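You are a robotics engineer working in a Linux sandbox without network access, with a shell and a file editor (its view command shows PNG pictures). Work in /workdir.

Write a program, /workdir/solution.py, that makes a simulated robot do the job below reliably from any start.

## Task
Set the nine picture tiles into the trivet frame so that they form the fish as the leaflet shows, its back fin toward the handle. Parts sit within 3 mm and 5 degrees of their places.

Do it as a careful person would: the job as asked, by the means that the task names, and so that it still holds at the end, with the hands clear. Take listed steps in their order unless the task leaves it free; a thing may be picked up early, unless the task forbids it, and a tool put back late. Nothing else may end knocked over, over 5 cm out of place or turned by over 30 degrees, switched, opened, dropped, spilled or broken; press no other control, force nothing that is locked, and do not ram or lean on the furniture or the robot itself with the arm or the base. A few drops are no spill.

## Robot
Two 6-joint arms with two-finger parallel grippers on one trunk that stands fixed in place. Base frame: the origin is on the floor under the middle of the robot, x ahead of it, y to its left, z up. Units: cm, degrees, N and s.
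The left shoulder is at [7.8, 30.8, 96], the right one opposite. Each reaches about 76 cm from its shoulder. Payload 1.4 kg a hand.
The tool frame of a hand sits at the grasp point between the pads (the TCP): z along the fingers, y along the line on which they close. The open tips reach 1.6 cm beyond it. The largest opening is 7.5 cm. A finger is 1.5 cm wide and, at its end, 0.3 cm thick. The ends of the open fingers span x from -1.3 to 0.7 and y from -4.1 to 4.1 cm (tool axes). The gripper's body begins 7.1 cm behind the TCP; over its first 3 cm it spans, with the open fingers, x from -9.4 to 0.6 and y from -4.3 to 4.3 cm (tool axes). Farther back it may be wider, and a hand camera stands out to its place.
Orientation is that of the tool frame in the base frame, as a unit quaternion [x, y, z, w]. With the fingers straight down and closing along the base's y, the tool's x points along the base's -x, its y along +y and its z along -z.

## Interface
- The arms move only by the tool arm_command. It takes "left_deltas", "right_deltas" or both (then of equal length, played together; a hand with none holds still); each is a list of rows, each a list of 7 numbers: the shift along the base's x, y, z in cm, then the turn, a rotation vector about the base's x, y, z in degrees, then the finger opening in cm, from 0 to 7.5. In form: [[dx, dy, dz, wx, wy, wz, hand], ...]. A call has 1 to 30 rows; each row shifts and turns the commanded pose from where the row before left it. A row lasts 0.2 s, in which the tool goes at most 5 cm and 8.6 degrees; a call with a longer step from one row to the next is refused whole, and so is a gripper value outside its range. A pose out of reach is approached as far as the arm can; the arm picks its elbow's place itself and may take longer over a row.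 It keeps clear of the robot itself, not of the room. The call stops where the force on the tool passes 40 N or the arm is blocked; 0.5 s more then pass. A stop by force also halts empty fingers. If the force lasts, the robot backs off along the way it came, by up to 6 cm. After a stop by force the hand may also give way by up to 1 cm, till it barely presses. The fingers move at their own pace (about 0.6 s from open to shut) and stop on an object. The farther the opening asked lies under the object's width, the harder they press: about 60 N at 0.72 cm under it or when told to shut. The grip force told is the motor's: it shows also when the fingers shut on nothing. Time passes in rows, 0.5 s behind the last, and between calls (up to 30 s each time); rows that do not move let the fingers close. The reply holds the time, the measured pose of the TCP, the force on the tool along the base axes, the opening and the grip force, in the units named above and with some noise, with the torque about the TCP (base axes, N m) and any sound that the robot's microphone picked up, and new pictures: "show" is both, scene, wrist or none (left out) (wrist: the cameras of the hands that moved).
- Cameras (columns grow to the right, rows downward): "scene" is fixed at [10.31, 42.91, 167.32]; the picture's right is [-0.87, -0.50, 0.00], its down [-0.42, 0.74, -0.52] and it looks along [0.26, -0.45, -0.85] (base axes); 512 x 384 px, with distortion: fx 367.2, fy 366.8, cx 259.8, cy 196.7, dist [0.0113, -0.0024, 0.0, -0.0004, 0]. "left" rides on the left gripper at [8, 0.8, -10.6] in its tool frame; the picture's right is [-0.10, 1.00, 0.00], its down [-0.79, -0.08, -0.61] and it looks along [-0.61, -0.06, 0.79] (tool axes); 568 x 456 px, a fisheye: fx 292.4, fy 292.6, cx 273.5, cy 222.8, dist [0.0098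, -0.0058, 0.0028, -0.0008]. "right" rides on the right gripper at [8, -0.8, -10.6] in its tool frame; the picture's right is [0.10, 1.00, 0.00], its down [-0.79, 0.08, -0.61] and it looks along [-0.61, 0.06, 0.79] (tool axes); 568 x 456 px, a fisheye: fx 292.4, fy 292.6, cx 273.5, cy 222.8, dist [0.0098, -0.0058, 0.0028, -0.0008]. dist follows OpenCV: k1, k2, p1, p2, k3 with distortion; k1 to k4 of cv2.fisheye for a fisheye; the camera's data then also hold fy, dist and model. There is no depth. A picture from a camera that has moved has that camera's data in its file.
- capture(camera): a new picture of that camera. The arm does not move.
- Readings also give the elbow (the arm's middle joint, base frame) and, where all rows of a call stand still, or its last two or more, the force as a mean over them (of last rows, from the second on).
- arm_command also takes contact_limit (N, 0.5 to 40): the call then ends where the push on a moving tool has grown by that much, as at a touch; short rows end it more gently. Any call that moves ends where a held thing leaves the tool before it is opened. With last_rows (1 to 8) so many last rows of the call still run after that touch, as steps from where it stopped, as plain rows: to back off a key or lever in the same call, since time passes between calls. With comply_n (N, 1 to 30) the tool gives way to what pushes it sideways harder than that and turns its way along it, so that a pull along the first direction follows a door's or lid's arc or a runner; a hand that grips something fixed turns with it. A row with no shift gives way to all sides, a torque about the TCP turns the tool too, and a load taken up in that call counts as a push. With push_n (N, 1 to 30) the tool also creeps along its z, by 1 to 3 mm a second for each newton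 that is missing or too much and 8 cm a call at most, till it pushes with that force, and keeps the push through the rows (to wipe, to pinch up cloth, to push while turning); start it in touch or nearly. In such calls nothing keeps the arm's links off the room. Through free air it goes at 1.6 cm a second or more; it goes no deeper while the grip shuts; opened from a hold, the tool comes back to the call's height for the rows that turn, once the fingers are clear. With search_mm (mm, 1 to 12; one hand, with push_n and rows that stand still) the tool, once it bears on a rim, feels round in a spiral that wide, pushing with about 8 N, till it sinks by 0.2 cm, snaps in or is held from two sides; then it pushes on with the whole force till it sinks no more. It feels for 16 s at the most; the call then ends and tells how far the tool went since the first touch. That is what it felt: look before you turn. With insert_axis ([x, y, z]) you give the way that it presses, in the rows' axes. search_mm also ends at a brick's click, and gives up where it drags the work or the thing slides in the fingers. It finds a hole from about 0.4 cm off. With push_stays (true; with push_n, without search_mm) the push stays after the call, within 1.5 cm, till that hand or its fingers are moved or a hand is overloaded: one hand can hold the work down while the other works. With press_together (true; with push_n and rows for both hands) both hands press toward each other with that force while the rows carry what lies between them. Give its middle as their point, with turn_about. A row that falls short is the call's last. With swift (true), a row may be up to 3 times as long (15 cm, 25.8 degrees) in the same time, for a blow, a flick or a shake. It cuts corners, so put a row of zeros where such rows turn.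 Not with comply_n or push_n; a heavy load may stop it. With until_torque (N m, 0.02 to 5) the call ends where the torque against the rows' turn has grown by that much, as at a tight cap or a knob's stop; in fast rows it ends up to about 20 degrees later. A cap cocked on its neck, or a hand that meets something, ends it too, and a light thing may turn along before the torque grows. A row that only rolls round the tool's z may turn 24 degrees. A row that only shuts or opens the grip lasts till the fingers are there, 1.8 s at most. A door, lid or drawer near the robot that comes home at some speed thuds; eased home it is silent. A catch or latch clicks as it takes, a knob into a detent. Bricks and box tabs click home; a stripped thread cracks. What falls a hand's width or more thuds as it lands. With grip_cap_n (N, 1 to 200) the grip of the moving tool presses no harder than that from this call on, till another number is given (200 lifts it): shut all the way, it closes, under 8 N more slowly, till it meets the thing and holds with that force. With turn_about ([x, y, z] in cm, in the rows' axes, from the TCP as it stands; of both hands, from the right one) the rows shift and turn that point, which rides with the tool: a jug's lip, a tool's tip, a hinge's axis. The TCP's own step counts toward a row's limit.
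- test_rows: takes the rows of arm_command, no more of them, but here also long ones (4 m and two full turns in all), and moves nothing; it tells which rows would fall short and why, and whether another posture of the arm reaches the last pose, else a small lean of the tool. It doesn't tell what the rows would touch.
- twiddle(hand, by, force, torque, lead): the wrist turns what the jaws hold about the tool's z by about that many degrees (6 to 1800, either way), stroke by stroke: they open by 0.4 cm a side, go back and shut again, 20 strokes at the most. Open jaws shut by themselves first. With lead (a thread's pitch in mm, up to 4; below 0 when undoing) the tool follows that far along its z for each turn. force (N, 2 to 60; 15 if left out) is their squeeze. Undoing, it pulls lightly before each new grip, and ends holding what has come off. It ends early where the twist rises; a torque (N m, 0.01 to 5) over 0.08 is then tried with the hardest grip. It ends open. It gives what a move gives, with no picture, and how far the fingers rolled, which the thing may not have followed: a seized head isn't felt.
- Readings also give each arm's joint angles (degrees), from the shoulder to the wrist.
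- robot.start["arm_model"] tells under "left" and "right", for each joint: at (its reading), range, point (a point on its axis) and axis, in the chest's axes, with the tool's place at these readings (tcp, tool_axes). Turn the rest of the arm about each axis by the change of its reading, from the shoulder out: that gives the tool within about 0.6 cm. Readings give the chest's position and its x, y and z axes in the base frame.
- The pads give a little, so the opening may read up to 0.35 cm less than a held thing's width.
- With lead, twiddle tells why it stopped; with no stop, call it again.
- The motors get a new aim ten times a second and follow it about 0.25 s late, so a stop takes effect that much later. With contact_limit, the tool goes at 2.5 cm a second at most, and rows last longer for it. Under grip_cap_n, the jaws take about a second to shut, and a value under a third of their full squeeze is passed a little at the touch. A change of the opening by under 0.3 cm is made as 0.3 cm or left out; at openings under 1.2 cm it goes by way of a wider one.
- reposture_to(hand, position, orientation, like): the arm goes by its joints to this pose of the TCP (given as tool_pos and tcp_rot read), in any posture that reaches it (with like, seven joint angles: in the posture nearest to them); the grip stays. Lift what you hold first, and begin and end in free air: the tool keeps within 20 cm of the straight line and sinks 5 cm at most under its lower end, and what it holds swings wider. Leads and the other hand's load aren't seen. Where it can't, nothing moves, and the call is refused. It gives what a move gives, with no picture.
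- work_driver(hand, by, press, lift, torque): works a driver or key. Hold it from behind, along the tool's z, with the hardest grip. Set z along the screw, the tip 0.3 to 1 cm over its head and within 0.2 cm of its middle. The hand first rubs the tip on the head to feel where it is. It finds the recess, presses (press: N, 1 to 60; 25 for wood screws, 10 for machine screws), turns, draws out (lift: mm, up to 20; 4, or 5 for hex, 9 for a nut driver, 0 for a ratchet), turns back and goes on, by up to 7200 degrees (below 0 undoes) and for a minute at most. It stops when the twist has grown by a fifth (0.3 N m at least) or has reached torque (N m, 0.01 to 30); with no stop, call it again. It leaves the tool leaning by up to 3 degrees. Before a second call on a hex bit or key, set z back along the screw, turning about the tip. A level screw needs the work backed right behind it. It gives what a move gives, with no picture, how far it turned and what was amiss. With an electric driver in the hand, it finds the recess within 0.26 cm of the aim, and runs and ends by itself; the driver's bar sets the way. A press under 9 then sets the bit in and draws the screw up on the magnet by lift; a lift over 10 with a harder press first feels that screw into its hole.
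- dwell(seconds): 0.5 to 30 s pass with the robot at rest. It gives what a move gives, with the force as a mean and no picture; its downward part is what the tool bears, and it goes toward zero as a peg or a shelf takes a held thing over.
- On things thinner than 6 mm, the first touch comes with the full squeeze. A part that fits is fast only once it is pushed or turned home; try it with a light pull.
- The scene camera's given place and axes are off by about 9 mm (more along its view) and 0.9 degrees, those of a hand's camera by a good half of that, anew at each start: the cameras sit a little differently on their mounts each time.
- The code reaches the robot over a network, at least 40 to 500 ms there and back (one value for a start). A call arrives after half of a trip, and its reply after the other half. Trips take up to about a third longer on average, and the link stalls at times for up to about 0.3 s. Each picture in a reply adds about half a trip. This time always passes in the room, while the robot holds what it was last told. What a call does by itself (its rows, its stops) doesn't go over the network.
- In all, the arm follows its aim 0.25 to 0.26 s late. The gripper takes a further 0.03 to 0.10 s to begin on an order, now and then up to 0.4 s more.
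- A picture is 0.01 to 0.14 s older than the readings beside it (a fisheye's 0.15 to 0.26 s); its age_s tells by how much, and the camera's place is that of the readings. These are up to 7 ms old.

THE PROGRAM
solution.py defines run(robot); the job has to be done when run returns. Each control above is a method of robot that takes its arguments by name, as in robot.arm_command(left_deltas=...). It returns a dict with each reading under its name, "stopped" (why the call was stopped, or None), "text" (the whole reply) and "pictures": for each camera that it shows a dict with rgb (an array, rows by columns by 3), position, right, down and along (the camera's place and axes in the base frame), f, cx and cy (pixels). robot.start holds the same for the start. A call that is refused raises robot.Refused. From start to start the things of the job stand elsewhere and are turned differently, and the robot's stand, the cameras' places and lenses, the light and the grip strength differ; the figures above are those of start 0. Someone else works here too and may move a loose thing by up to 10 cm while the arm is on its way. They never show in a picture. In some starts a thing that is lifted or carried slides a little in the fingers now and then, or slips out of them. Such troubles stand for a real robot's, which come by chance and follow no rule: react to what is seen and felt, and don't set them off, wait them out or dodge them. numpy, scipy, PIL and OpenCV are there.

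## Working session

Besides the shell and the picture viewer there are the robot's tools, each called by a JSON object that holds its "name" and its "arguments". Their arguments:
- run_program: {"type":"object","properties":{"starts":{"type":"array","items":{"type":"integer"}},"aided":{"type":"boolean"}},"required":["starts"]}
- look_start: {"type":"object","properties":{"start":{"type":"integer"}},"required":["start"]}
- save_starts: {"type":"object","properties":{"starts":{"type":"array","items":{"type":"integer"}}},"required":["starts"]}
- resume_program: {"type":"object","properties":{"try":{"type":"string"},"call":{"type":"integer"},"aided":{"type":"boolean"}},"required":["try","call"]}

Start 0 reads:
t: 0.0
left_tool_pos: [29.13, 42.05, 99.68]
left_tcp_rot: [-0.001, 1.0, 0.005, 0.002]
left_ft_force: [-0.3, -0.5, 0.8]
left_wrist_torque: [0.0, 0.0, 0.0]
left_opening: 7.49
left_grip_force: 0.0
left_joint angles: [-23.4, 5.8, 0.0, 94.6, 79.1, 90.5, -23.3]
left_elbow: [10.3, 31.91, 122.3]
right_tool_pos: [22.72, -50.32, 96.68]
right_tcp_rot: [0.0, 1.0, -0.006, -0.001]
right_ft_force: [0.8, -0.1, 0.1]
right_wrist_torque: [-0.04, 0.05, -0.01]
right_opening: 7.49
right_grip_force: 0.0
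right_joint angles: [-43.6, 4.2, 0.0, 103.2, 72.2, 90.5, -43.6]
right_elbow: [8.87, -32.71, 122.29]
chest position: [-0.0, 0.01, 96.02]
chest axes: [[1.0, 0.0, 0.0], [0.0, 1.0, 0.0], [0.0, 0.0, 1.0]]
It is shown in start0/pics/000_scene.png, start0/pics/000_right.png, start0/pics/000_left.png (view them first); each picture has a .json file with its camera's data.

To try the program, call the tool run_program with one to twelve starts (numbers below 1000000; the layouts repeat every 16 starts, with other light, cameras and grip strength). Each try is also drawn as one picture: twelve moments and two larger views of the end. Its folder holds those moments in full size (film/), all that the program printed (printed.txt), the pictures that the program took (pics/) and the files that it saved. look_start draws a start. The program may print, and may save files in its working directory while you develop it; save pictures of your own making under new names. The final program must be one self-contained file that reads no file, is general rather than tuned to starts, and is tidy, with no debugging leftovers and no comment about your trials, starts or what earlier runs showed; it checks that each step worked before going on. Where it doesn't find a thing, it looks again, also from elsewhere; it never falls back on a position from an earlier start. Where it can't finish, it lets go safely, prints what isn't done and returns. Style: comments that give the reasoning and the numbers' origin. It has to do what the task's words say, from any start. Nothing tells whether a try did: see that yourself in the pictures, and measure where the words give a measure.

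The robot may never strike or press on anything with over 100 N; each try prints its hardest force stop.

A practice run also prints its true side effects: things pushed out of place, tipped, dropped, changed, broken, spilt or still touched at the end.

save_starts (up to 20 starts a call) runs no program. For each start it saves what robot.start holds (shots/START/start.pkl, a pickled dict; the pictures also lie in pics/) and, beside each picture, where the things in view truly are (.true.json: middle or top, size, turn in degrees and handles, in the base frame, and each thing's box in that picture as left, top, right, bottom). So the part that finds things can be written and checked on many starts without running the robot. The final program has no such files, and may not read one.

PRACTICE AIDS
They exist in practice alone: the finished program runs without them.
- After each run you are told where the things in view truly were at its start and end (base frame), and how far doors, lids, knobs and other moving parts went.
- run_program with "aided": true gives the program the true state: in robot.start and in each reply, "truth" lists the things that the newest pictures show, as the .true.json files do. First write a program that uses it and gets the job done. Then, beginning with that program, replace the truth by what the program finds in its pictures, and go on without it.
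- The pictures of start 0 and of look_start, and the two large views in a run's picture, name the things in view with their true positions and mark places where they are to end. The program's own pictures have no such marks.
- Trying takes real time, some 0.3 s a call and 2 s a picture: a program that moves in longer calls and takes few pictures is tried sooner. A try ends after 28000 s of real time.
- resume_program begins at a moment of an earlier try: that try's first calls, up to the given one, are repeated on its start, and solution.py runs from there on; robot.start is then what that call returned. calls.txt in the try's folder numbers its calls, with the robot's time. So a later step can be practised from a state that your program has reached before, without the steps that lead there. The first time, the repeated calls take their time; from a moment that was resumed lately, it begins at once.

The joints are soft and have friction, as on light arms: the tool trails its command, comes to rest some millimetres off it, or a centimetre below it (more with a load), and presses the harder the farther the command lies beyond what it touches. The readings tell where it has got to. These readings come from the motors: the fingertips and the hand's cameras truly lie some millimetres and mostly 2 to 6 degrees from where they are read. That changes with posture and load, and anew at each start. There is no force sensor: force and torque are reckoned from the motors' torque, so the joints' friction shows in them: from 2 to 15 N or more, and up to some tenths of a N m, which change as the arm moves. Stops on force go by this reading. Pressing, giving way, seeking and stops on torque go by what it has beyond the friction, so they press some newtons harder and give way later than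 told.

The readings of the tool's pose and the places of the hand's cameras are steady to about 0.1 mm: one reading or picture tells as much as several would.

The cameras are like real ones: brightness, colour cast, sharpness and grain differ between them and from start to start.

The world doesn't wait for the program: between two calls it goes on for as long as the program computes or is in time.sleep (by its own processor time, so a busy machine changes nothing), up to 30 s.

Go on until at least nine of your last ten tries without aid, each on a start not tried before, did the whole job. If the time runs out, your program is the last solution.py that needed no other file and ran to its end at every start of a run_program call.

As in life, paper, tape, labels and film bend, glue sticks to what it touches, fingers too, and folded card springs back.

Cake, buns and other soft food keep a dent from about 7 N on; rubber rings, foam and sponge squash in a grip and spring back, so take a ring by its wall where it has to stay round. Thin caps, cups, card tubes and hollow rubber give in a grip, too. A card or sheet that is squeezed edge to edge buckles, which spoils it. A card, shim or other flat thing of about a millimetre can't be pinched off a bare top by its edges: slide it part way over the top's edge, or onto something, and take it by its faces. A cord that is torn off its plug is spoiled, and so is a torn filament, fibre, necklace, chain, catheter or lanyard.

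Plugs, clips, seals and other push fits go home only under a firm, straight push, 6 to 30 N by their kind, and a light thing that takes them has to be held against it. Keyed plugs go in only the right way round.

```bash
cd /workdir; ls -laR . | head -50; cat start0/pics/*.json; nproc; free -g; python3 -V; pip list 2>/dev/null
```

```text
.:
total 16
drwxr-xr-x  4 agent agent 4096 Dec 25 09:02 .
drwxr-xr-x 22 root  root  4096 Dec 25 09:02 ..
drwxr-xr-x  2 agent agent 4096 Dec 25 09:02 pics
drwxr-xr-x  3 agent agent 4096 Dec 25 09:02 start0

./pics:
total 8
drwxr-xr-x 2 agent agent 4096 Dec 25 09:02 .
drwxr-xr-x 4 agent agent 4096 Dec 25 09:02 ..

./start0:
total 12
drwxr-xr-x 3 agent agent 4096 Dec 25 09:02 .
drwxr-xr-x 4 agent agent 4096 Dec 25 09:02 ..
drwxr-xr-x 2 agent agent 4096 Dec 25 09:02 pics

./start0/pics:
total 1016
drwxr-xr-x 2 agent agent   4096 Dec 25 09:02 .
drwxr-xr-x 3 agent agent   4096 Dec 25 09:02 ..
-rw-r--r-- 1 agent agent    273 Jan  1  1970 000_left.json
-rw-r--r-- 1 agent agent 358766 Jan  1  1970 000_left.png
-rw-r--r-- 1 agent agent    274 Jan  1  1970 000_right.json
-rw-r--r-- 1 agent agent 370458 Jan  1  1970 000_right.png
-rw-r--r-- 1 agent agent    273 Jan  1  1970 000_scene.json
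-rw-r--r-- 1 agent agent 285868 Jan  1  1970 000_scene.png
{"position": [21.18, 42.7, 110.36], "right": [0.0957, 0.9953, 0.0131], "down": [0.7851, -0.0836, 0.6138], "along": [0.6119, -0.0485, -0.7894], "f": 292.4, "cx": 273.5, "cy": 222.8, "fy": 292.6, "dist": [0.0098, -0.0058, 0.0028, -0.0008], "model": "fisheye", "age_s": 0.214}{"position": [14.81, -50.96, 107.34], "right": [-0.097, 0.9952, -0.0094], "down": [0.7877, 0.0826, 0.6104], "along": [0.6083, 0.0518, -0.7921], "f": 292.4, "cx": 273.5, "cy": 222.8, "fy": 292.6, "dist": [0.0098, -0.0058, 0.0028, -0.0008], "model": "fisheye", "age_s": 0.198}{"position": [10.31, 42.91, 167.32], "right": [-0.8675, -0.4975, 0.0], "down": [-0.4238, 0.7389, -0.5238], "along": [0.2606, -0.4544, -0.8518], "f": 367.2, "cx": 259.8, "cy": 196.7, "fy": 366.8, "dist": [0.0113, -0.0024, 0.0, -0.0004, 0], "model": "radial", "age_s": 0.093}2
               total        used        free      shared  buff/cache   available
Mem:               3           0           3           0           0           3
Swap:              0           0           0
Python 3.13.15
```

View /workdir/start0/pics/000_scene.png

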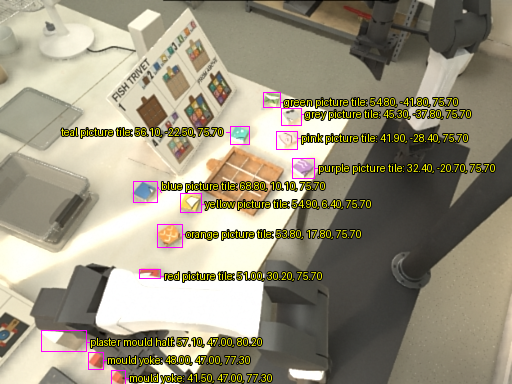

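View /workdir/start0/pics/000_right.png

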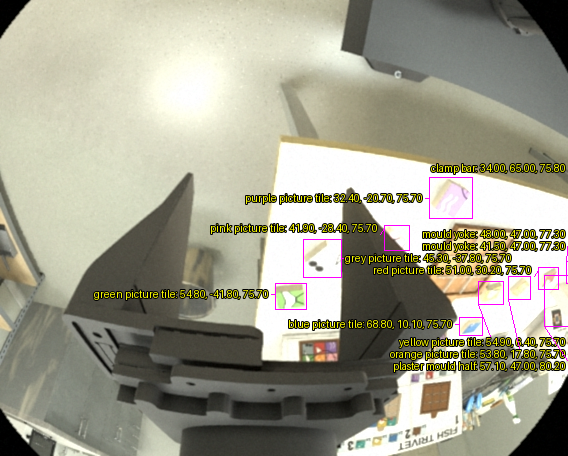

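View /workdir/start0/pics/000_left.png

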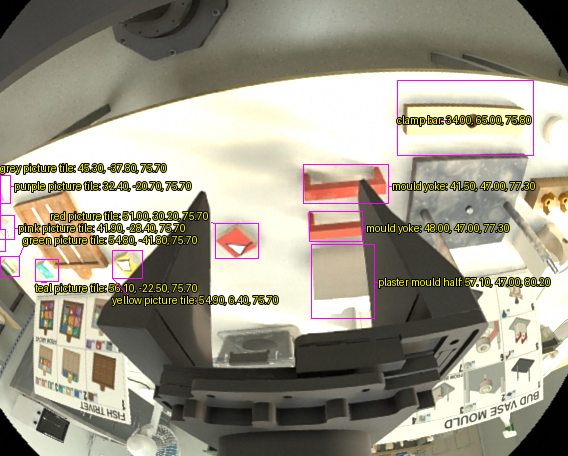

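{"name": "save_starts", "arguments": {"starts": [0,1,2,3,4,5,6,7,8,9,10,11,12,13,14,15]}}

```text
shots/0: start.pkl, pics/000_scene.true.json, pics/000_right.true.json, pics/000_left.true.json
shots/1: start.pkl, pics/000_scene.true.json, pics/000_right.true.json, pics/000_left.true.json
shots/2: start.pkl, pics/000_scene.true.json, pics/000_right.true.json, pics/000_left.true.json
shots/3: start.pkl, pics/000_scene.true.json, pics/000_right.true.json, pics/000_left.true.json
shots/4: start.pkl, pics/000_scene.true.json, pics/000_right.true.json, pics/000_left.true.json
shots/5: start.pkl, pics/000_scene.true.json, pics/000_right.true.json, pics/000_left.true.json
shots/6: start.pkl, pics/000_scene.true.json, pics/000_right.true.json, pics/000_left.true.json
shots/7: start.pkl, pics/000_scene.true.json, pics/000_right.true.json, pics/000_left.true.json
shots/8: start.pkl, pics/000_scene.true.json, pics/000_right.true.json, pics/000_left.true.json
shots/9: start.pkl, pics/000_scene.true.json, pics/000_right.true.json, pics/000_left.true.json
shots/10: start.pkl, pics/000_scene.true.json, pics/000_right.true.json, pics/000_left.true.json
shots/11: start.pkl, pics/000_scene.true.json, pics/000_right.true.json, pics/000_left.true.json
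shots/12: start.pkl, pics/000_scene.true.json, pics/000_right.true.json, pics/000_left.true.json
shots/13: start.pkl, pics/000_scene.true.json, pics/000_right.true.json, pics/000_left.true.json
shots/14: start.pkl, pics/000_scene.true.json, pics/000_right.true.json, pics/000_left.true.json
shots/15: start.pkl, pics/000_scene.true.json, pics/000_right.true.json, pics/000_left.true.json
```

{"name": "look_start", "arguments": {"start": 1}}

```text
t: 0.0
left_tool_pos: [26.53, 6.41, 96.82]
left_tcp_rot: [0.002, 1.0, -0.006, 0.001]
left_ft_force: [-0.2, 0.3, -0.2]
left_wrist_torque: [0.0, -0.02, 0.01]
left_opening: 7.5
left_grip_force: 0.1
left_joint angles: [43.2, 15.2, 0.0, 90.0, 74.3, 89.6, 43.0]
left_elbow: [12.48, 23.89, 121.51]
right_tool_pos: [30.8, -24.76, 103.17]
right_tcp_rot: [0.001, 1.0, 0.004, 0.003]
right_ft_force: [-0.3, -0.2, -0.4]
right_wrist_torque: [0.02, 0.0, 0.02]
right_opening: 7.5
right_grip_force: 0.2
right_joint angles: [9.9, 6.0, 0.0, 86.5, 87.2, 89.6, 10.0]
right_elbow: [10.69, -29.19, 122.31]
chest position: [0.01, -0.0, 96.01]
chest axes: [[1.0, 0.0, 0.0], [0.0, 1.0, 0.0], [0.0, 0.0, 1.0]]
pictures: runs/002_start1/pics/000_scene.png, runs/002_start1/pics/000_right.png, runs/002_start1/pics/000_left.png
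```

```bash
cd /workdir; ls shots/0 shots/0/pics runs/*; cat shots/0/pics/000_scene.true.json; echo; python3 -c "
import pickle,numpy as np
d=pickle.load(open('shots/0/start.pkl','rb'))
for k,v in d.items():
    if k=='pictures':
        for c,p in v.items(): print(c,{a:(b.shape if a=='rgb' else b) for a,b in p.items()})
    else: print(k,v)
"; python3 -c "
import cv2,scipy,numpy,PIL;print(cv2.__version__,scipy.__version__,numpy.__version__,PIL.__version__)
import matplotlib"
```

```text
runs/002_start1:
pics

shots/0:
pics
start.pkl

shots/0/pics:
000_left.json
000_left.png
000_left.true.json
000_right.json
000_right.png
000_right.true.json
000_scene.json
000_scene.png
000_scene.true.json
{"time_s": 0.0, "things": [{"name": "teal picture tile", "centre": [56.1, -22.5, 75.7], "size": [4.8, 4.8, 1.5], "yaw": -172.0, "tilt": 0, "foot_top_z": [75.0, 76.5], "box": [230, 126, 249, 144]}, {"name": "yellow picture tile", "centre": [54.9, 6.4, 75.7], "size": [4.8, 4.8, 1.5], "yaw": -72.0, "tilt": 0, "foot_top_z": [75.0, 76.5], "box": [180, 193, 201, 212]}, {"name": "blue picture tile", "centre": [68.8, 10.1, 75.7], "size": [4.8, 4.8, 1.5], "yaw": -88.0, "tilt": 0, "foot_top_z": [75.0, 76.5], "box": [133, 181, 157, 202]}, {"name": "pink picture tile", "centre": [41.9, -28.4, 75.7], "size": [4.8, 4.8, 1.5], "yaw": 59.0, "tilt": 0, "foot_top_z": [75.0, 76.5], "box": [276, 131, 297, 149]}, {"name": "orange picture tile", "centre": [53.8, 17.8, 75.7], "size": [4.8, 4.8, 1.5], "yaw": 157.0, "tilt": 0, "foot_top_z": [75.0, 76.5], "box": [157, 224, 182, 247]}, {"name": "green picture tile", "centre": [54.8, -41.8, 75.7], "size": [4.8, 4.8, 1.5], "yaw": -77.0, "tilt": 0, "foot_top_z": [75.0, 76.5], "box": [263, 92, 280, 107]}, {"name": "purple picture tile", "centre": [32.4, -20.7, 75.7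], "size": [4.8, 4.8, 1.5], "yaw": 77.0, "tilt": 0, "foot_top_z": [75.0, 76.5], "box": [292, 158, 314, 178]}, {"name": "red picture tile", "centre": [51.0, 30.2, 75.7], "size": [4.8, 4.8, 1.5], "yaw": -61.0, "tilt": 0, "foot_top_z": [75.0, 76.5], "box": [139, 269, 160, 278]}, {"name": "grey picture tile", "centre": [45.3, -37.8, 75.7], "size": [4.8, 4.8, 1.5], "yaw": 55.0, "tilt": 0, "foot_top_z": [75.0, 76.5], "box": [281, 108, 301, 125]}, {"name": "mould yoke", "centre": [41.5, 47.0, 77.3], "size": [1.6, 10.3, 4.7], "yaw": 0.0, "tilt": 0, "foot_top_z": [75.0, 79.7], "box": [111, 370, 125, 385]}, {"name": "mould yoke", "centre": [48.0, 47.0, 77.3], "size": [1.6, 10.3, 4.7], "yaw": 0.0, "tilt": 0, "foot_top_z": [75.0, 79.7], "box": [88, 352, 103, 369]}, {"name": "clamp bar", "centre": [34.0, 65.0, 75.8], "size": [19.0, 3.8, 1.6], "yaw": -90.0, "tilt": 0, "foot_top_z": [75.0, 76.6]}, {"name": "plaster mould half", "centre": [57.1, 47.0, 80.2], "size": [10.4, 4.7, 10.5], "yaw": 90.0, "tilt": 0, "foot_top_z": [75.0, 85.5], "box": [41, 330, 86, 351]}]}
stopped None
text t: 0.0
left_tool_pos: [29.13, 42.05, 99.68]
left_tcp_rot: [-0.001, 1.0, 0.005, 0.002]
left_ft_force: [-0.3, -0.5, 0.8]
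left_wrist_torque: [0.0, 0.0, 0.0]
left_opening: 7.49
left_grip_force: 0.0
left_joint angles: [-23.4, 5.8, 0.0, 94.6, 79.1, 90.5, -23.3]
left_elbow: [10.3, 31.91, 122.3]
right_tool_pos: [22.72, -50.32, 96.68]
right_tcp_rot: [0.0, 1.0, -0.006, -0.001]
right_ft_force: [0.8, -0.1, 0.1]
right_wrist_torque: [-0.04, 0.05, -0.01]
right_opening: 7.49
right_grip_force: 0.0
right_joint angles: [-43.6, 4.2, 0.0, 103.2, 72.2, 90.5, -43.6]
right_elbow: [8.87, -32.71, 122.29]
chest position: [-0.0, 0.01, 96.02]
chest axes: [[1.0, 0.0, 0.0], [0.0, 1.0, 0.0], [0.0, 0.0, 1.0]]
t 0.0
left_tool_pos [29.13, 42.05, 99.68]
left_tcp_rot [-0.001, 1.0, 0.005, 0.002]
left_ft_force [-0.3, -0.5, 0.8]
left_wrist_torque [0.0, 0.0, 0.0]
left_opening 7.49
left_grip_force 0.0
left_joint angles [-23.4, 5.8, 0.0, 94.6, 79.1, 90.5, -23.3]
left_elbow [10.3, 31.91, 122.3]
right_tool_pos [22.72, -50.32, 96.68]
right_tcp_rot [0.0, 1.0, -0.006, -0.001]
right_ft_force [0.8, -0.1, 0.1]
right_wrist_torque [-0.04, 0.05, -0.01]
right_opening 7.49
right_grip_force 0.0
right_joint angles [-43.6, 4.2, 0.0, 103.2, 72.2, 90.5, -43.6]
right_elbow [8.87, -32.71, 122.29]
chest position [-0.0, 0.01, 96.02]
chest axes [[1.0, 0.0, 0.0], [0.0, 1.0, 0.0], [0.0, 0.0, 1.0]]
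scene {'position': array([ 10.31,  42.91, 167.32]), 'right': array([-0.8675, -0.4975,  0.    ]), 'down': array([-0.4238,  0.7389, -0.5238]), 'along': array([ 0.2606, -0.4544, -0.8518]), 'f': 367.2, 'cx': 259.8, 'cy': 196.7, 'fy': 366.8, 'dist': array([ 0.0113, -0.0024,  0.    , -0.0004,  0.    ]), 'model': 'radial', 'age_s': 0.093, 'rgb': (384, 512, 3)}
right {'position': array([ 14.81, -50.96, 107.34]), 'right': array([-0.097 ,  0.9952, -0.0094]), 'down': array([0.7877, 0.0826, 0.6104]), 'along': array([ 0.6083,  0.0518, -0.7921]), 'f': 292.4, 'cx': 273.5, 'cy': 222.8, 'fy': 292.6, 'dist': array([ 0.0098, -0.0058,  0.0028, -0.0008]), 'model': 'fisheye', 'age_s': 0.198, 'rgb': (456, 568, 3)}
left {'position': array([ 21.18,  42.7 , 110.36]), 'right': array([0.0957, 0.9953, 0.0131]), 'down': array([ 0.7851, -0.0836,  0.6138]), 'along': array([ 0.6119, -0.0485, -0.7894]), 'f': 292.4, 'cx': 273.5, 'cy': 222.8, 'fy': 292.6, 'dist': array([ 0.0098, -0.0058,  0.0028, -0.0008]), 'model': 'fisheye', 'age_s': 0.214, 'rgb': (456, 568, 3)}
arm_model {'left': {'at': [-23.38, 5.84, 0.0, 94.57, 79.15, 90.49, -23.29], 'range': [[-148.0, 173.0], [-88.0, 118.0], [0.0, 0.0], [2.0, 175.0], [-88.0, 88.0], [2.0, 178.0], [-118.0, 118.0]], 'point': [[6.0, 30.0, -4.09], [7.84, 30.79, 0.0], [7.84, 30.79, 0.0], [10.3, 31.86, 26.26], [33.42, 41.85, 27.74], [37.09, 43.44, 20.37], [33.48, 41.91, 16.81]], 'axis': [[0.0, 0.0, -1.0], [-0.3967, 0.9179, 0.0], [0.0, 0.0, 0.0], [-0.3967, 0.9179, 0.0], [-0.3967, 0.9179, 0.0], [0.9179, 0.3967, 0.0077], [-0.0036, -0.0109, 0.9999]], 'slides': [False, False, False, False, False, False, False], 'tcp': [29.13, 42.05, 3.69], 'tool_axes': [[-1.0, -0.0014, -0.0036], [-0.0015, 0.9999, 0.0109], [0.0036, 0.0109, -0.9999]]}, 'right': {'at': [-43.63, 4.23, 0.0, 103.17, 72.19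, 90.51, -43.6], 'range': [[-148.0, 173.0], [-88.0, 118.0], [0.0, 0.0], [2.0, 175.0], [-88.0, 88.0], [2.0, 178.0], [-118.0, 118.0]], 'point': [[6.0, -30.0, -4.09], [7.45, -31.38, 0.0], [7.45, -31.38, 0.0], [8.86, -32.72, 26.33], [27.08, -50.09, 24.73], [29.98, -52.85, 17.36], [27.11, -50.17, 13.8]], 'axis': [[0.0, 0.0, 1.0], [0.69, 0.7239, 0.0], [0.0, 0.0, 0.0], [0.69, 0.7239, 0.0], [0.69, 0.7239, 0.0], [-0.7238, 0.6899, -0.0072], [-0.0009, -0.0114, -0.9999]], 'slides': [False, False, False, False, False, False, False], 'tcp': [22.7, -50.32, 0.7], 'tool_axes': [[-1.0, 0.0005, 0.0009], [0.0005, 0.9999, -0.0114], [-0.0009, -0.0114, -0.9999]]}}
4.12.0 1.16.1 2.3.5 12.3.0Traceback (most recent call last):
  File "<string>", line 3, in <module>
    import matplotlib
ModuleNotFoundError: No module named 'matplotlib'
```

View /workdir/runs/002_start1/pics/000_scene.png

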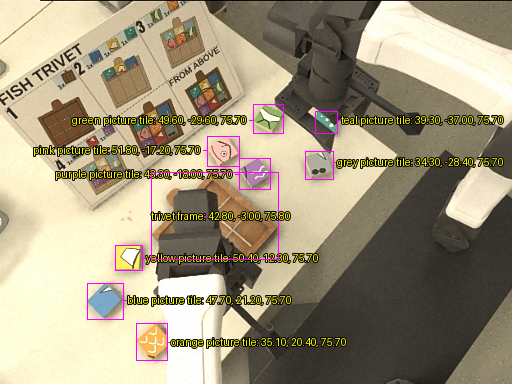

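```bash
cd /workdir; mkdir -p v; cat > montage.py <<'E'
import pickle,numpy as np,cv2,json
for cam in ['scene','left','right']:
    ims=[]
    for s in range(16):
        d=pickle.load(open(f'shots/{s}/start.pkl','rb'))
        im=d['pictures'][cam]['rgb'][:,:,::-1].copy()
        if cam=='scene': print(s,im.shape,d['pictures'][cam]['position'],d['pictures'][cam]['along'],d['pictures'][cam]['f'],d['left_tool_pos'],d['right_tool_pos'],d['chest position'])
        im=cv2.resize(im,(512,384))
        cv2.putText(im,str(s),(5,25),0,0.9,(0,0,255),2)
        ims.append(im)
    for h in range(2):
        a=ims[h*8:h*8+8]+[ims[0]*0]
        cv2.imwrite(f'v/m_{cam}{h}.png',np.vstack([np.hstack(a[i*3:i*3+3]) for i in range(3)]))
for s in range(16):
    T={}
    for cam in ['scene','left','right']:
        for t in json.load(open(f'shots/{s}/pics/000_{cam}.true.json'))['things']: T[t['name']]=t
    print('---',s)
    print('; '.join(f"{n.replace(' picture tile','')} {t['centre']} {t['yaw']}"+('' if 'tile' in n else str(t['size'])) for n,t in sorted(T.items())))
E
python3 montage.py
```

```text
0 (384, 512, 3) [ 10.31  42.91 167.32] [ 0.2606 -0.4544 -0.8518] 367.2 [29.13, 42.05, 99.68] [22.72, -50.32, 96.68] [-0.0, 0.01, 96.02]
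1 (384, 512, 3) [ 18.8   10.88 174.51] [ 0.1958 -0.2208 -0.9555] 494.2 [26.53, 6.41, 96.82] [30.8, -24.76, 103.17] [0.01, -0.0, 96.01]
2 (384, 512, 3) [ 38.55 -71.09 160.12] [ 0.0152  0.6292 -0.7771] 453.3 [29.25, 41.39, 96.78] [22.32, -50.6, 96.9] [0.0, -0.0, 96.01]
3 (384, 512, 3) [  4.69 -11.52 210.78] [ 0.2451  0.0699 -0.967 ] 523.4 [32.53, 8.87, 96.81] [30.11, -14.58, 96.74] [0.0, 0.01, 96.01]
4 (384, 512, 3) [  4.42  82.22 142.02] [ 0.2385 -0.7533 -0.6129] 523.4 [32.65, 22.23, 99.4] [26.62, -6.42, 100.85] [0.02, 0.01, 96.0]
5 (384, 512, 3) [ 23.98   0.26 182.48] [ 0.1179 -0.0513 -0.9917] 388.8 [31.02, 12.29, 96.8] [25.17, -47.73, 99.22] [-0.0, 0.02, 95.98]
6 (384, 512, 3) [ 20.91  68.91 136.55] [ 0.264  -0.7354 -0.6241] 450.4 [26.31, 7.26, 100.91] [29.77, -15.19, 96.77] [0.0, 0.02, 96.0]
7 (384, 512, 3) [ -4.44  33.89 167.22] [ 0.4311 -0.4195 -0.7988] 497.6 [27.54, 44.03, 96.59] [28.46, -17.37, 101.29] [0.02, 0.03, 96.01]
8 (384, 512, 3) [ 23.68   4.23 176.75] [ 0.2043 -0.1638 -0.9651] 523.4 [27.45, 1.38, 96.81] [27.12, -28.25, 102.49] [-0.01, -0.0, 96.0]
9 (384, 512, 3) [ 39.93 -65.79 139.8 ] [-5.000e-04  7.686e-01 -6.397e-01] 414.0 [25.55, 46.97, 96.59] [29.82, -15.02, 99.92] [0.0, 0.01, 96.02]
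10 (384, 512, 3) [ -47.77 -171.55  208.47] [ 0.3827  0.7363 -0.558 ] 523.4 [26.66, 5.7, 96.83] [21.25, -51.33, 96.74] [0.02, 0.01, 96.0]
11 (384, 512, 3) [-12.7  101.62 222.44] [ 0.2564 -0.5574 -0.7897] 523.4 [24.79, 47.9, 96.61] [27.56, -44.73, 101.55] [0.01, 0.01, 96.01]
12 (384, 512, 3) [ -7.28 -97.32 155.41] [ 0.3261  0.7584 -0.5643] 523.4 [32.35, 8.97, 96.75] [28.4, -17.62, 101.17] [0.02, 0.01, 96.0]
13 (384, 512, 3) [ 35.84  76.23 140.14] [ 0.0824 -0.8146 -0.5741] 523.4 [28.76, 42.29, 96.56] [27.83, -18.49, 100.73] [0.01, 0.0, 96.0]
14 (384, 512, 3) [ 22.54  68.52 153.35] [ 0.0949 -0.6143 -0.7833] 455.8 [30.04, 25.5, 100.82] [27.27, -3.04, 96.74] [-0.0, -0.01, 96.01]
15 (384, 512, 3) [-44.54 -78.83 208.46] [ 0.4967  0.4613 -0.7352] 523.4 [28.8, 41.93, 96.51] [30.68, -24.86, 101.18] [-0.0, -0.0, 96.01]
--- 0
blue [68.8, 10.1, 75.7] -88.0; clamp bar [34.0, 65.0, 75.8] -90.0[19.0, 3.8, 1.6]; green [54.8, -41.8, 75.7] -77.0; grey [45.3, -37.8, 75.7] 55.0; mould yoke [48.0, 47.0, 77.3] 0.0[1.6, 10.3, 4.7]; orange [53.8, 17.8, 75.7] 157.0; pink [41.9, -28.4, 75.7] 59.0; plaster mould half [57.1, 47.0, 80.2] 90.0[10.4, 4.7, 10.5]; purple [32.4, -20.7, 75.7] 77.0; red [51.0, 30.2, 75.7] -61.0; teal [56.1, -22.5, 75.7] -172.0; yellow [54.9, 6.4, 75.7] -72.0
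--- 1
blue [47.7, 21.2, 75.7] -1.0; green [49.6, -29.6, 75.7] -78.0; grey [34.3, -28.4, 75.7] -124.0; orange [35.1, 20.4, 75.7] 173.0; pink [51.8, -17.2, 75.7] 75.0; purple [43.3, -18.0, 75.7] -15.0; red [33.1, 10.7, 75.7] 81.0; teal [39.3, -37.0, 75.7] 119.0; trivet frame [42.8, -3.0, 75.8] -90.0[18.1, 21.7, 1.7]; yellow [50.4, 12.3, 75.7] -48.0
--- 2
blue [51.2, 10.5, 75.7] -151.0; clamp bar [34.0, 65.0, 75.8] -90.0[19.0, 3.8, 1.6]; green [56.6, -23.0, 75.7] 79.0; grey [53.6, -37.9, 75.7] -87.0; mould yoke [48.0, 47.0, 77.3] 0.0[1.6, 10.3, 4.7]; orange [40.5, 15.9, 75.7] 45.0; pink [44.9, -23.4, 75.7] 65.0; plaster mould half [57.1, 47.0, 80.2] 90.0[10.4, 4.7, 10.5]; purple [32.1, -7.3, 75.7] 159.0; red [56.2, 31.1, 75.7] 50.0; teal [36.4, -32.8, 75.7] -48.0; yellow [65.5, 15.7, 75.7] -31.0
--- 3
blue [41.2, 12.3, 75.7] -163.0; green [57.7, -31.4, 75.7] -16.0; grey [31.5, -8.3, 75.7] 87.0; leaflet [73.5, -12.6, 88.3] -92.0[42.0, 19.3, 26.5]; orange [44.0, 34.7, 75.7] -46.0; pink [48.7, -37.7, 75.7] 93.0; purple [35.2, -22.1, 75.7] 138.0; red [35.7, 27.0, 75.7] -98.0; teal [49.1, -27.2, 75.7] -137.0; trivet frame [47.8, -3.0, 75.8] -90.0[18.1, 21.7, 1.7]; yellow [66.0, 21.4, 75.7] 89.0
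--- 4
blue [21.8, 27.2, 75.7] -44.0; green [46.3, -6.1, 75.7] 82.0; grey [31.6, -2.8, 75.7] -9.0; leaflet [63.6, 12.3, 88.3] -87.0[42.0, 19.3, 26.5]; orange [36.9, 27.7, 75.7] -170.0; pink [34.2, -17.0, 75.7] -106.0; purple [23.5, -10.2, 75.7] -98.0; red [43.3, 39.5, 75.7] -161.0; teal [51.1, -17.2, 75.7] 0.0; trivet frame [37.8, 12.0, 75.8] -90.0[18.1, 21.7, 1.7]; yellow [47.8, 31.3, 75.7] -24.0
--- 5
blue [44.4, 34.9, 75.7] -32.0; green [58.3, -18.0, 75.7] 112.0; grey [44.5, -32.8, 75.7] -103.0; orange [31.1, 9.0, 75.7] -83.0; pink [38.8, -14.6, 75.7] 150.0; purple [32.6, -4.3, 75.7] -88.0; red [48.0, 21.5, 75.7] 90.0; teal [59.1, -26.3, 75.7] -43.0; trivet frame [47.8, 2.0, 75.8] -90.0[18.1, 21.7, 1.7]; yellow [56.1, 25.7, 75.7] -36.0
--- 6
blue [50.3, 25.7, 75.7] -171.0; green [61.1, -21.7, 75.7] 33.0; grey [38.3, -33.6, 75.7] -101.0; orange [44.0, 17.9, 75.7] 29.0; pink [40.0, -14.6, 75.7] 58.0; purple [32.2, -14.1, 75.7] -13.0; red [43.2, 32.3, 75.7] 81.0; teal [39.9, -24.2, 75.7] -74.0; trivet frame [47.8, 2.0, 75.8] -90.0[18.1, 21.7, 1.7]; yellow [59.4, 24.7, 75.7] 61.0
--- 7
blue [43.0, 29.1, 75.7] -1.0; clamp bar [34.0, 65.0, 75.8] -90.0[19.0, 3.8, 1.6]; green [54.7, -28.8, 75.7] 68.0; grey [42.7, -26.9, 75.7] 104.0; mould yoke [48.0, 47.0, 77.3] 0.0[1.6, 10.3, 4.7]; orange [35.9, 14.5, 75.7] 87.0; pink [32.7, -13.9, 75.7] -71.0; plaster mould half [57.1, 47.0, 80.2] 90.0[10.4, 4.7, 10.5]; purple [36.4, 7.0, 75.7] 150.0; red [45.9, 13.1, 75.7] -134.0; teal [44.1, -41.5, 75.7] 89.0; trivet frame [47.8, -8.0, 75.8] -90.0[18.1, 21.7, 1.7]; yellow [56.9, 8.3, 75.7] -117.0
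--- 8
blue [42.7, 11.3, 75.7] -107.0; green [63.6, -30.2, 75.7] 66.0; grey [55.5, -30.1, 75.7] -101.0; orange [41.5, -24.0, 75.7] -179.0; pink [50.6, -20.5, 75.7] 159.0; purple [36.7, -11.2, 75.7] 112.0; red [48.2, 22.4, 75.7] -61.0; teal [46.8, -35.6, 75.7] 63.0; trivet frame [52.8, -3.0, 75.8] -90.0[18.1, 21.7, 1.7]; yellow [60.5, 22.0, 75.7] -161.0
--- 9
blue [42.0, 23.0, 75.7] -111.0; clamp bar [34.0, 80.0, 75.8] -90.0[19.0, 3.8, 1.6]; green [62.6, -21.8, 75.7] 166.0; grey [52.6, -26.1, 75.7] 54.0; mould yoke [48.0, 62.0, 77.3] 0.0[1.6, 10.3, 4.7]; orange [58.7, 32.3, 75.7] -42.0; pink [53.7, -12.5, 75.7] 115.0; plaster mould half [57.1, 62.0, 80.2] 90.0[10.4, 4.7, 10.5]; purple [39.2, -18.4, 75.7] 17.0; red [33.5, 27.1, 75.7] -10.0; teal [41.4, -10.0, 75.7] -137.0; trivet frame [47.8, 7.0, 75.8] -90.0[18.1, 21.7, 1.7]; yellow [58.2, 22.3, 75.7] -7.0
--- 10
blue [41.5, 22.1, 75.7] -173.0; green [49.5, -24.5, 75.7] 88.0; grey [29.8, -37.2, 75.7] -73.0; orange [51.7, 5.9, 75.7] 12.0; pink [43.8, -40.0, 75.7] 179.0; purple [29.5, -22.5, 75.7] 23.0; red [35.3, 12.3, 75.7] 19.0; teal [42.6, -25.3, 75.7] 96.0; trivet frame [42.8, -8.0, 75.8] -90.0[18.1, 21.7, 1.7]; yellow [52.5, 18.6, 75.7] 52.0
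--- 11
blue [33.2, 45.4, 75.7] -97.0; clamp bar [29.0, 80.0, 75.8] -90.0[19.0, 3.8, 1.6]; green [53.2, -9.5, 75.7] 29.0; grey [39.3, -24.9, 75.7] 109.0; mould yoke [43.0, 62.0, 77.3] 0.0[1.6, 10.3, 4.7]; orange [42.3, 27.1, 75.7] 159.0; pink [52.5, -17.2, 75.7] -102.0; plaster mould half [52.1, 62.0, 80.2] 90.0[10.4, 4.7, 10.5]; purple [34.6, -10.8, 75.7] 72.0; red [29.3, 23.0, 75.7] -25.0; teal [31.6, -25.5, 75.7] -97.0; yellow [54.8, 24.4, 75.7] 135.0
--- 12
blue [45.7, 24.3, 75.7] 44.0; green [54.8, -23.1, 75.7] 69.0; grey [48.7, -30.8, 75.7] -85.0; leaflet [69.5, -3.2, 88.3] -91.0[42.0, 19.3, 26.5]; orange [45.9, 11.6, 75.7] 74.0; pink [36.4, -20.8, 75.7] -24.0; purple [26.5, -9.0, 75.7] -138.0; red [36.5, 12.7, 75.7] 62.0; teal [45.1, -22.8, 75.7] -154.0; trivet frame [42.8, -3.0, 75.8] -90.0[18.1, 21.7, 1.7]; yellow [54.1, 15.8, 75.7] 137.0
--- 13
blue [49.1, 12.6, 75.7] -131.0; clamp bar [39.0, 70.0, 75.8] -90.0[19.0, 3.8, 1.6]; green [59.4, -17.3, 75.7] -63.0; grey [47.4, -36.2, 75.7] -81.0; mould yoke [53.0, 52.0, 77.3] 0.0[1.6, 10.3, 4.7]; orange [40.2, 14.2, 75.7] -109.0; pink [36.7, -14.8, 75.7] -80.0; plaster mould half [62.1, 52.0, 80.2] 90.0[10.4, 4.7, 10.5]; purple [55.2, -26.6, 75.7] 48.0; red [40.1, 26.2, 75.7] -127.0; teal [49.3, -17.0, 75.7] 103.0; trivet frame [52.8, -3.0, 75.8] -90.0[18.1, 21.7, 1.7]; yellow [65.1, 16.2, 75.7] 98.0
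--- 14
blue [34.5, 23.8, 75.7] -121.0; green [52.4, -11.0, 75.7] -103.0; grey [38.3, -22.2, 75.7] -21.0; leaflet [70.5, 1.3, 88.3] -94.0[42.0, 19.3, 26.5]; mould yoke [43.0, 62.0, 77.3] 0.0[1.6, 10.3, 4.7]; orange [29.3, 37.9, 75.7] -118.0; pink [27.2, 3.3, 75.7] 88.0; purple [26.5, 11.7, 75.7] -35.0; red [59.6, 28.6, 75.7] -81.0; teal [31.8, -11.7, 75.7] 31.0; trivet frame [42.8, 7.0, 75.8] -90.0[18.1, 21.7, 1.7]; yellow [49.5, 22.3, 75.7] 148.0
--- 15
blue [37.4, 11.7, 75.7] -99.0; clamp bar [34.0, 70.0, 75.8] -90.0[19.0, 3.8, 1.6]; green [60.0, -16.7, 75.7] 175.0; grey [58.6, -27.3, 75.7] -105.0; mould yoke [48.0, 52.0, 77.3] 0.0[1.6, 10.3, 4.7]; orange [36.1, 22.6, 75.7] -15.0; pink [42.7, -17.1, 75.7] 97.0; plaster mould half [57.1, 52.0, 80.2] 90.0[10.4, 4.7, 10.5]; purple [31.9, -25.9, 75.7] -99.0; red [45.7, 30.8, 75.7] 86.0; teal [43.3, -30.8, 75.7] 130.0; trivet frame [47.8, -3.0, 75.8] -90.0[18.1, 21.7, 1.7]; yellow [57.2, 16.4, 75.7] 51.0
```

View /workdir/v/m_scene0.png

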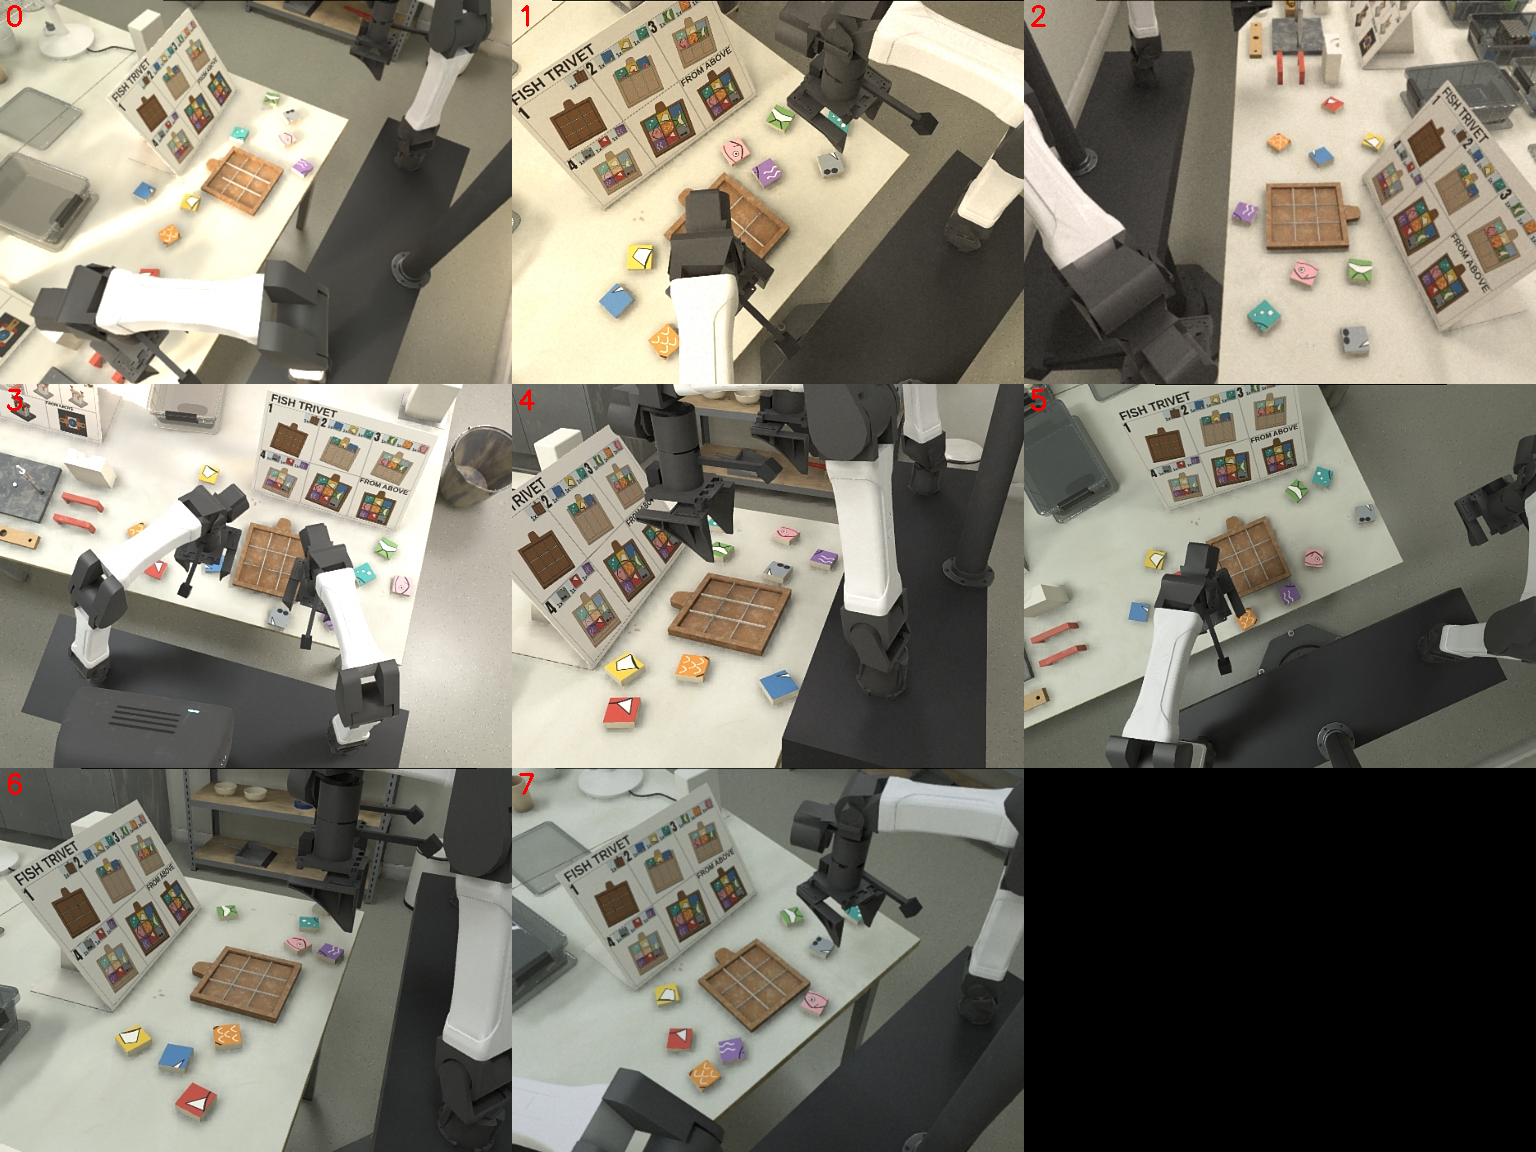

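View /workdir/v/m_scene1.png

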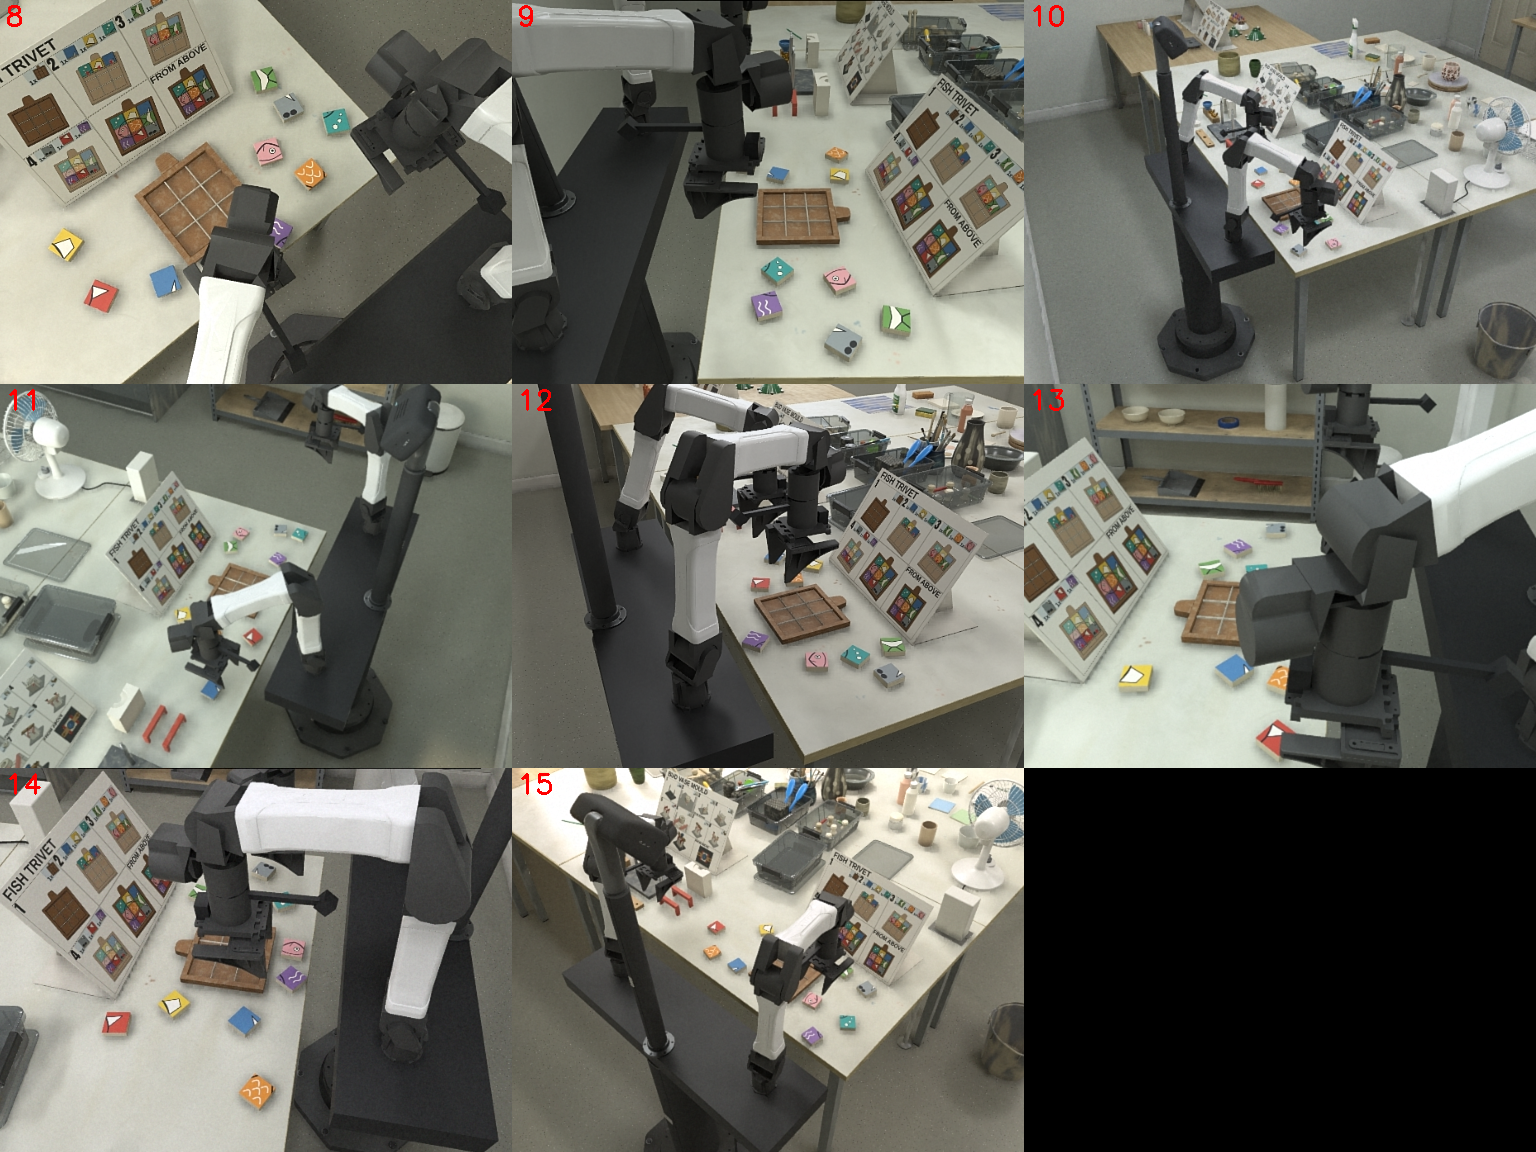

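View /workdir/v/m_left0.png

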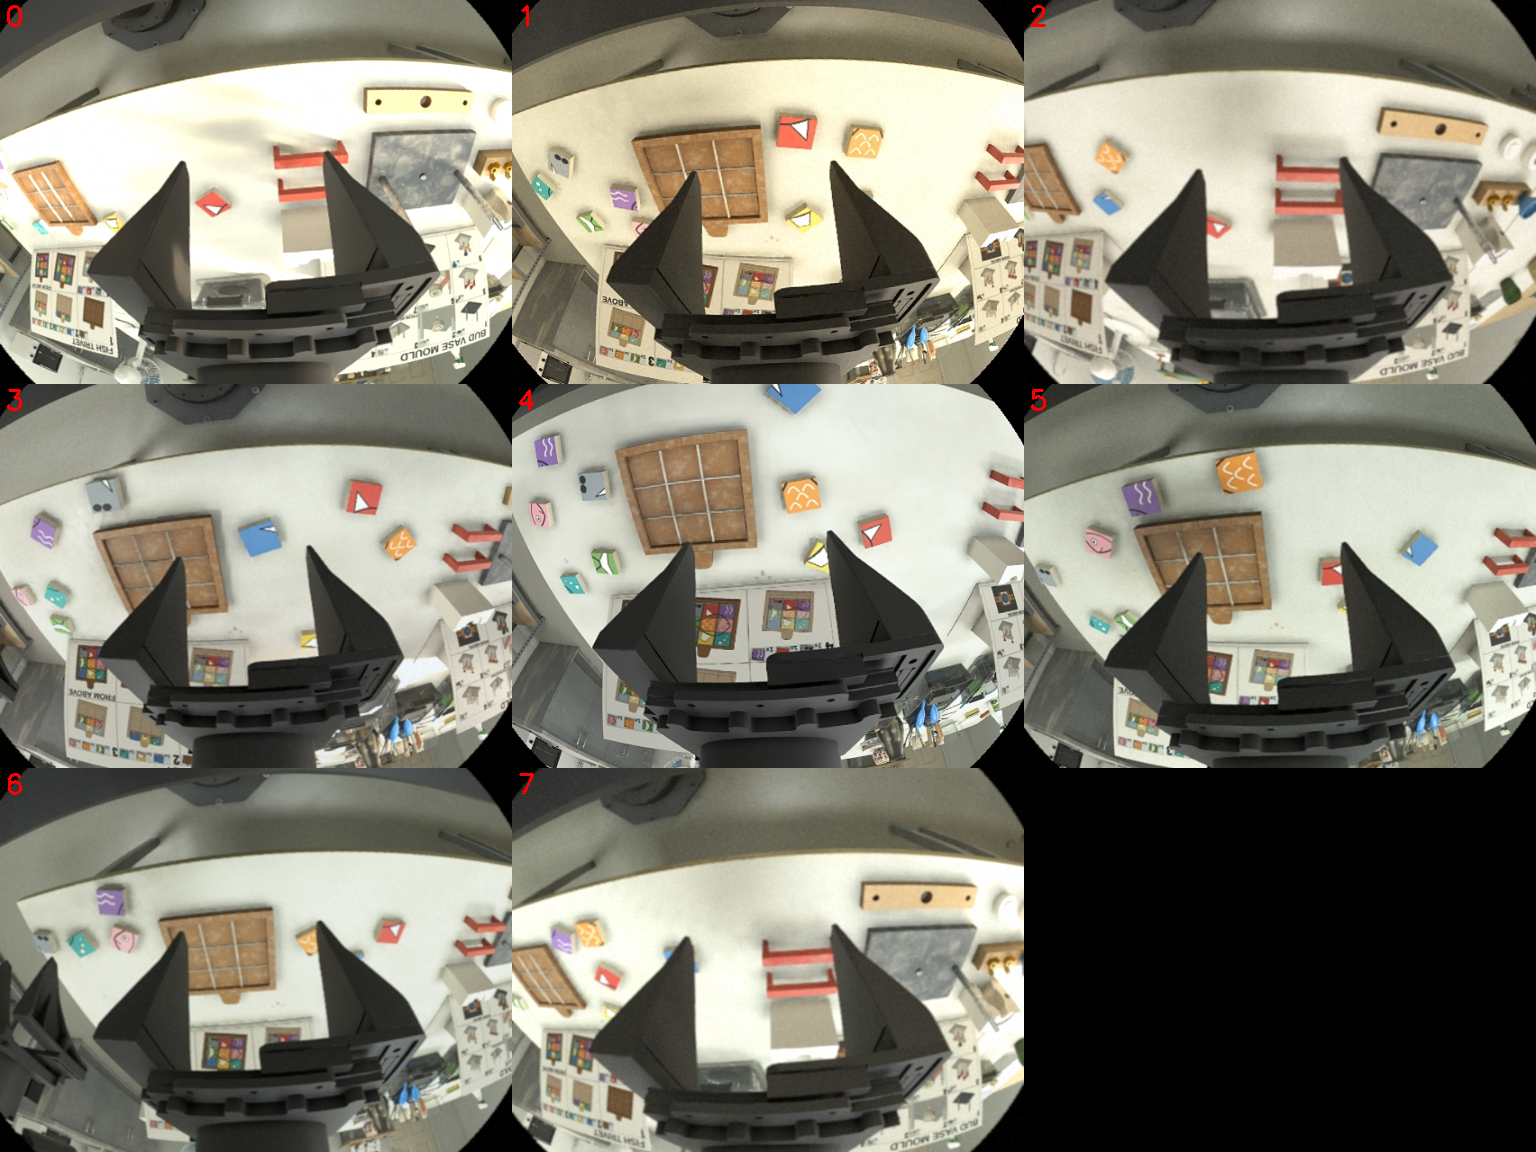

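```bash
cd /workdir; python3 -c "
import cv2
im=cv2.imread('shots/8/pics/000_scene.png')
cv2.imwrite('v/a.png',cv2.resize(im[0:230,0:350],None,fx=4,fy=4,interpolation=cv2.INTER_CUBIC))
"; cat shots/12/pics/000_*.true.json | tr '{' '\n' | grep -E 'frame|leaflet'
```

```text
"name": "trivet frame", "centre": [42.8, -3.0, 75.8], "size": [18.1, 21.7, 1.7], "yaw": -90.0, "tilt": 0, "foot_top_z": [75.0, 76.7], "box": [104, 102, 271, 254]}, 
"name": "leaflet", "centre": [69.5, -3.2, 88.3], "size": [42.0, 19.3, 26.5], "yaw": -91.0, "tilt": 0, "foot_top_z": [75.0, 101.5], "box": [92, 262, 356, 448]}]}
"name": "trivet frame", "centre": [42.8, -3.0, 75.8], "size": [18.1, 21.7, 1.7], "yaw": -90.0, "tilt": 0, "foot_top_z": [75.0, 76.7], "box": [301, 131, 446, 263]}, 
"name": "leaflet", "centre": [69.5, -3.2, 88.3], "size": [42.0, 19.3, 26.5], "yaw": -91.0, "tilt": 0, "foot_top_z": [75.0, 101.5], "box": [220, 266, 461, 447]}]}
"name": "trivet frame", "centre": [42.8, -3.0, 75.8], "size": [18.1, 21.7, 1.7], "yaw": -90.0, "tilt": 0, "foot_top_z": [75.0, 76.7], "box": [242, 199, 338, 261]}, 
"name": "leaflet", "centre": [69.5, -3.2, 88.3], "size": [42.0, 19.3, 26.5], "yaw": -91.0, "tilt": 0, "foot_top_z": [75.0, 101.5], "box": [317, 84, 476, 262]}]}
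```

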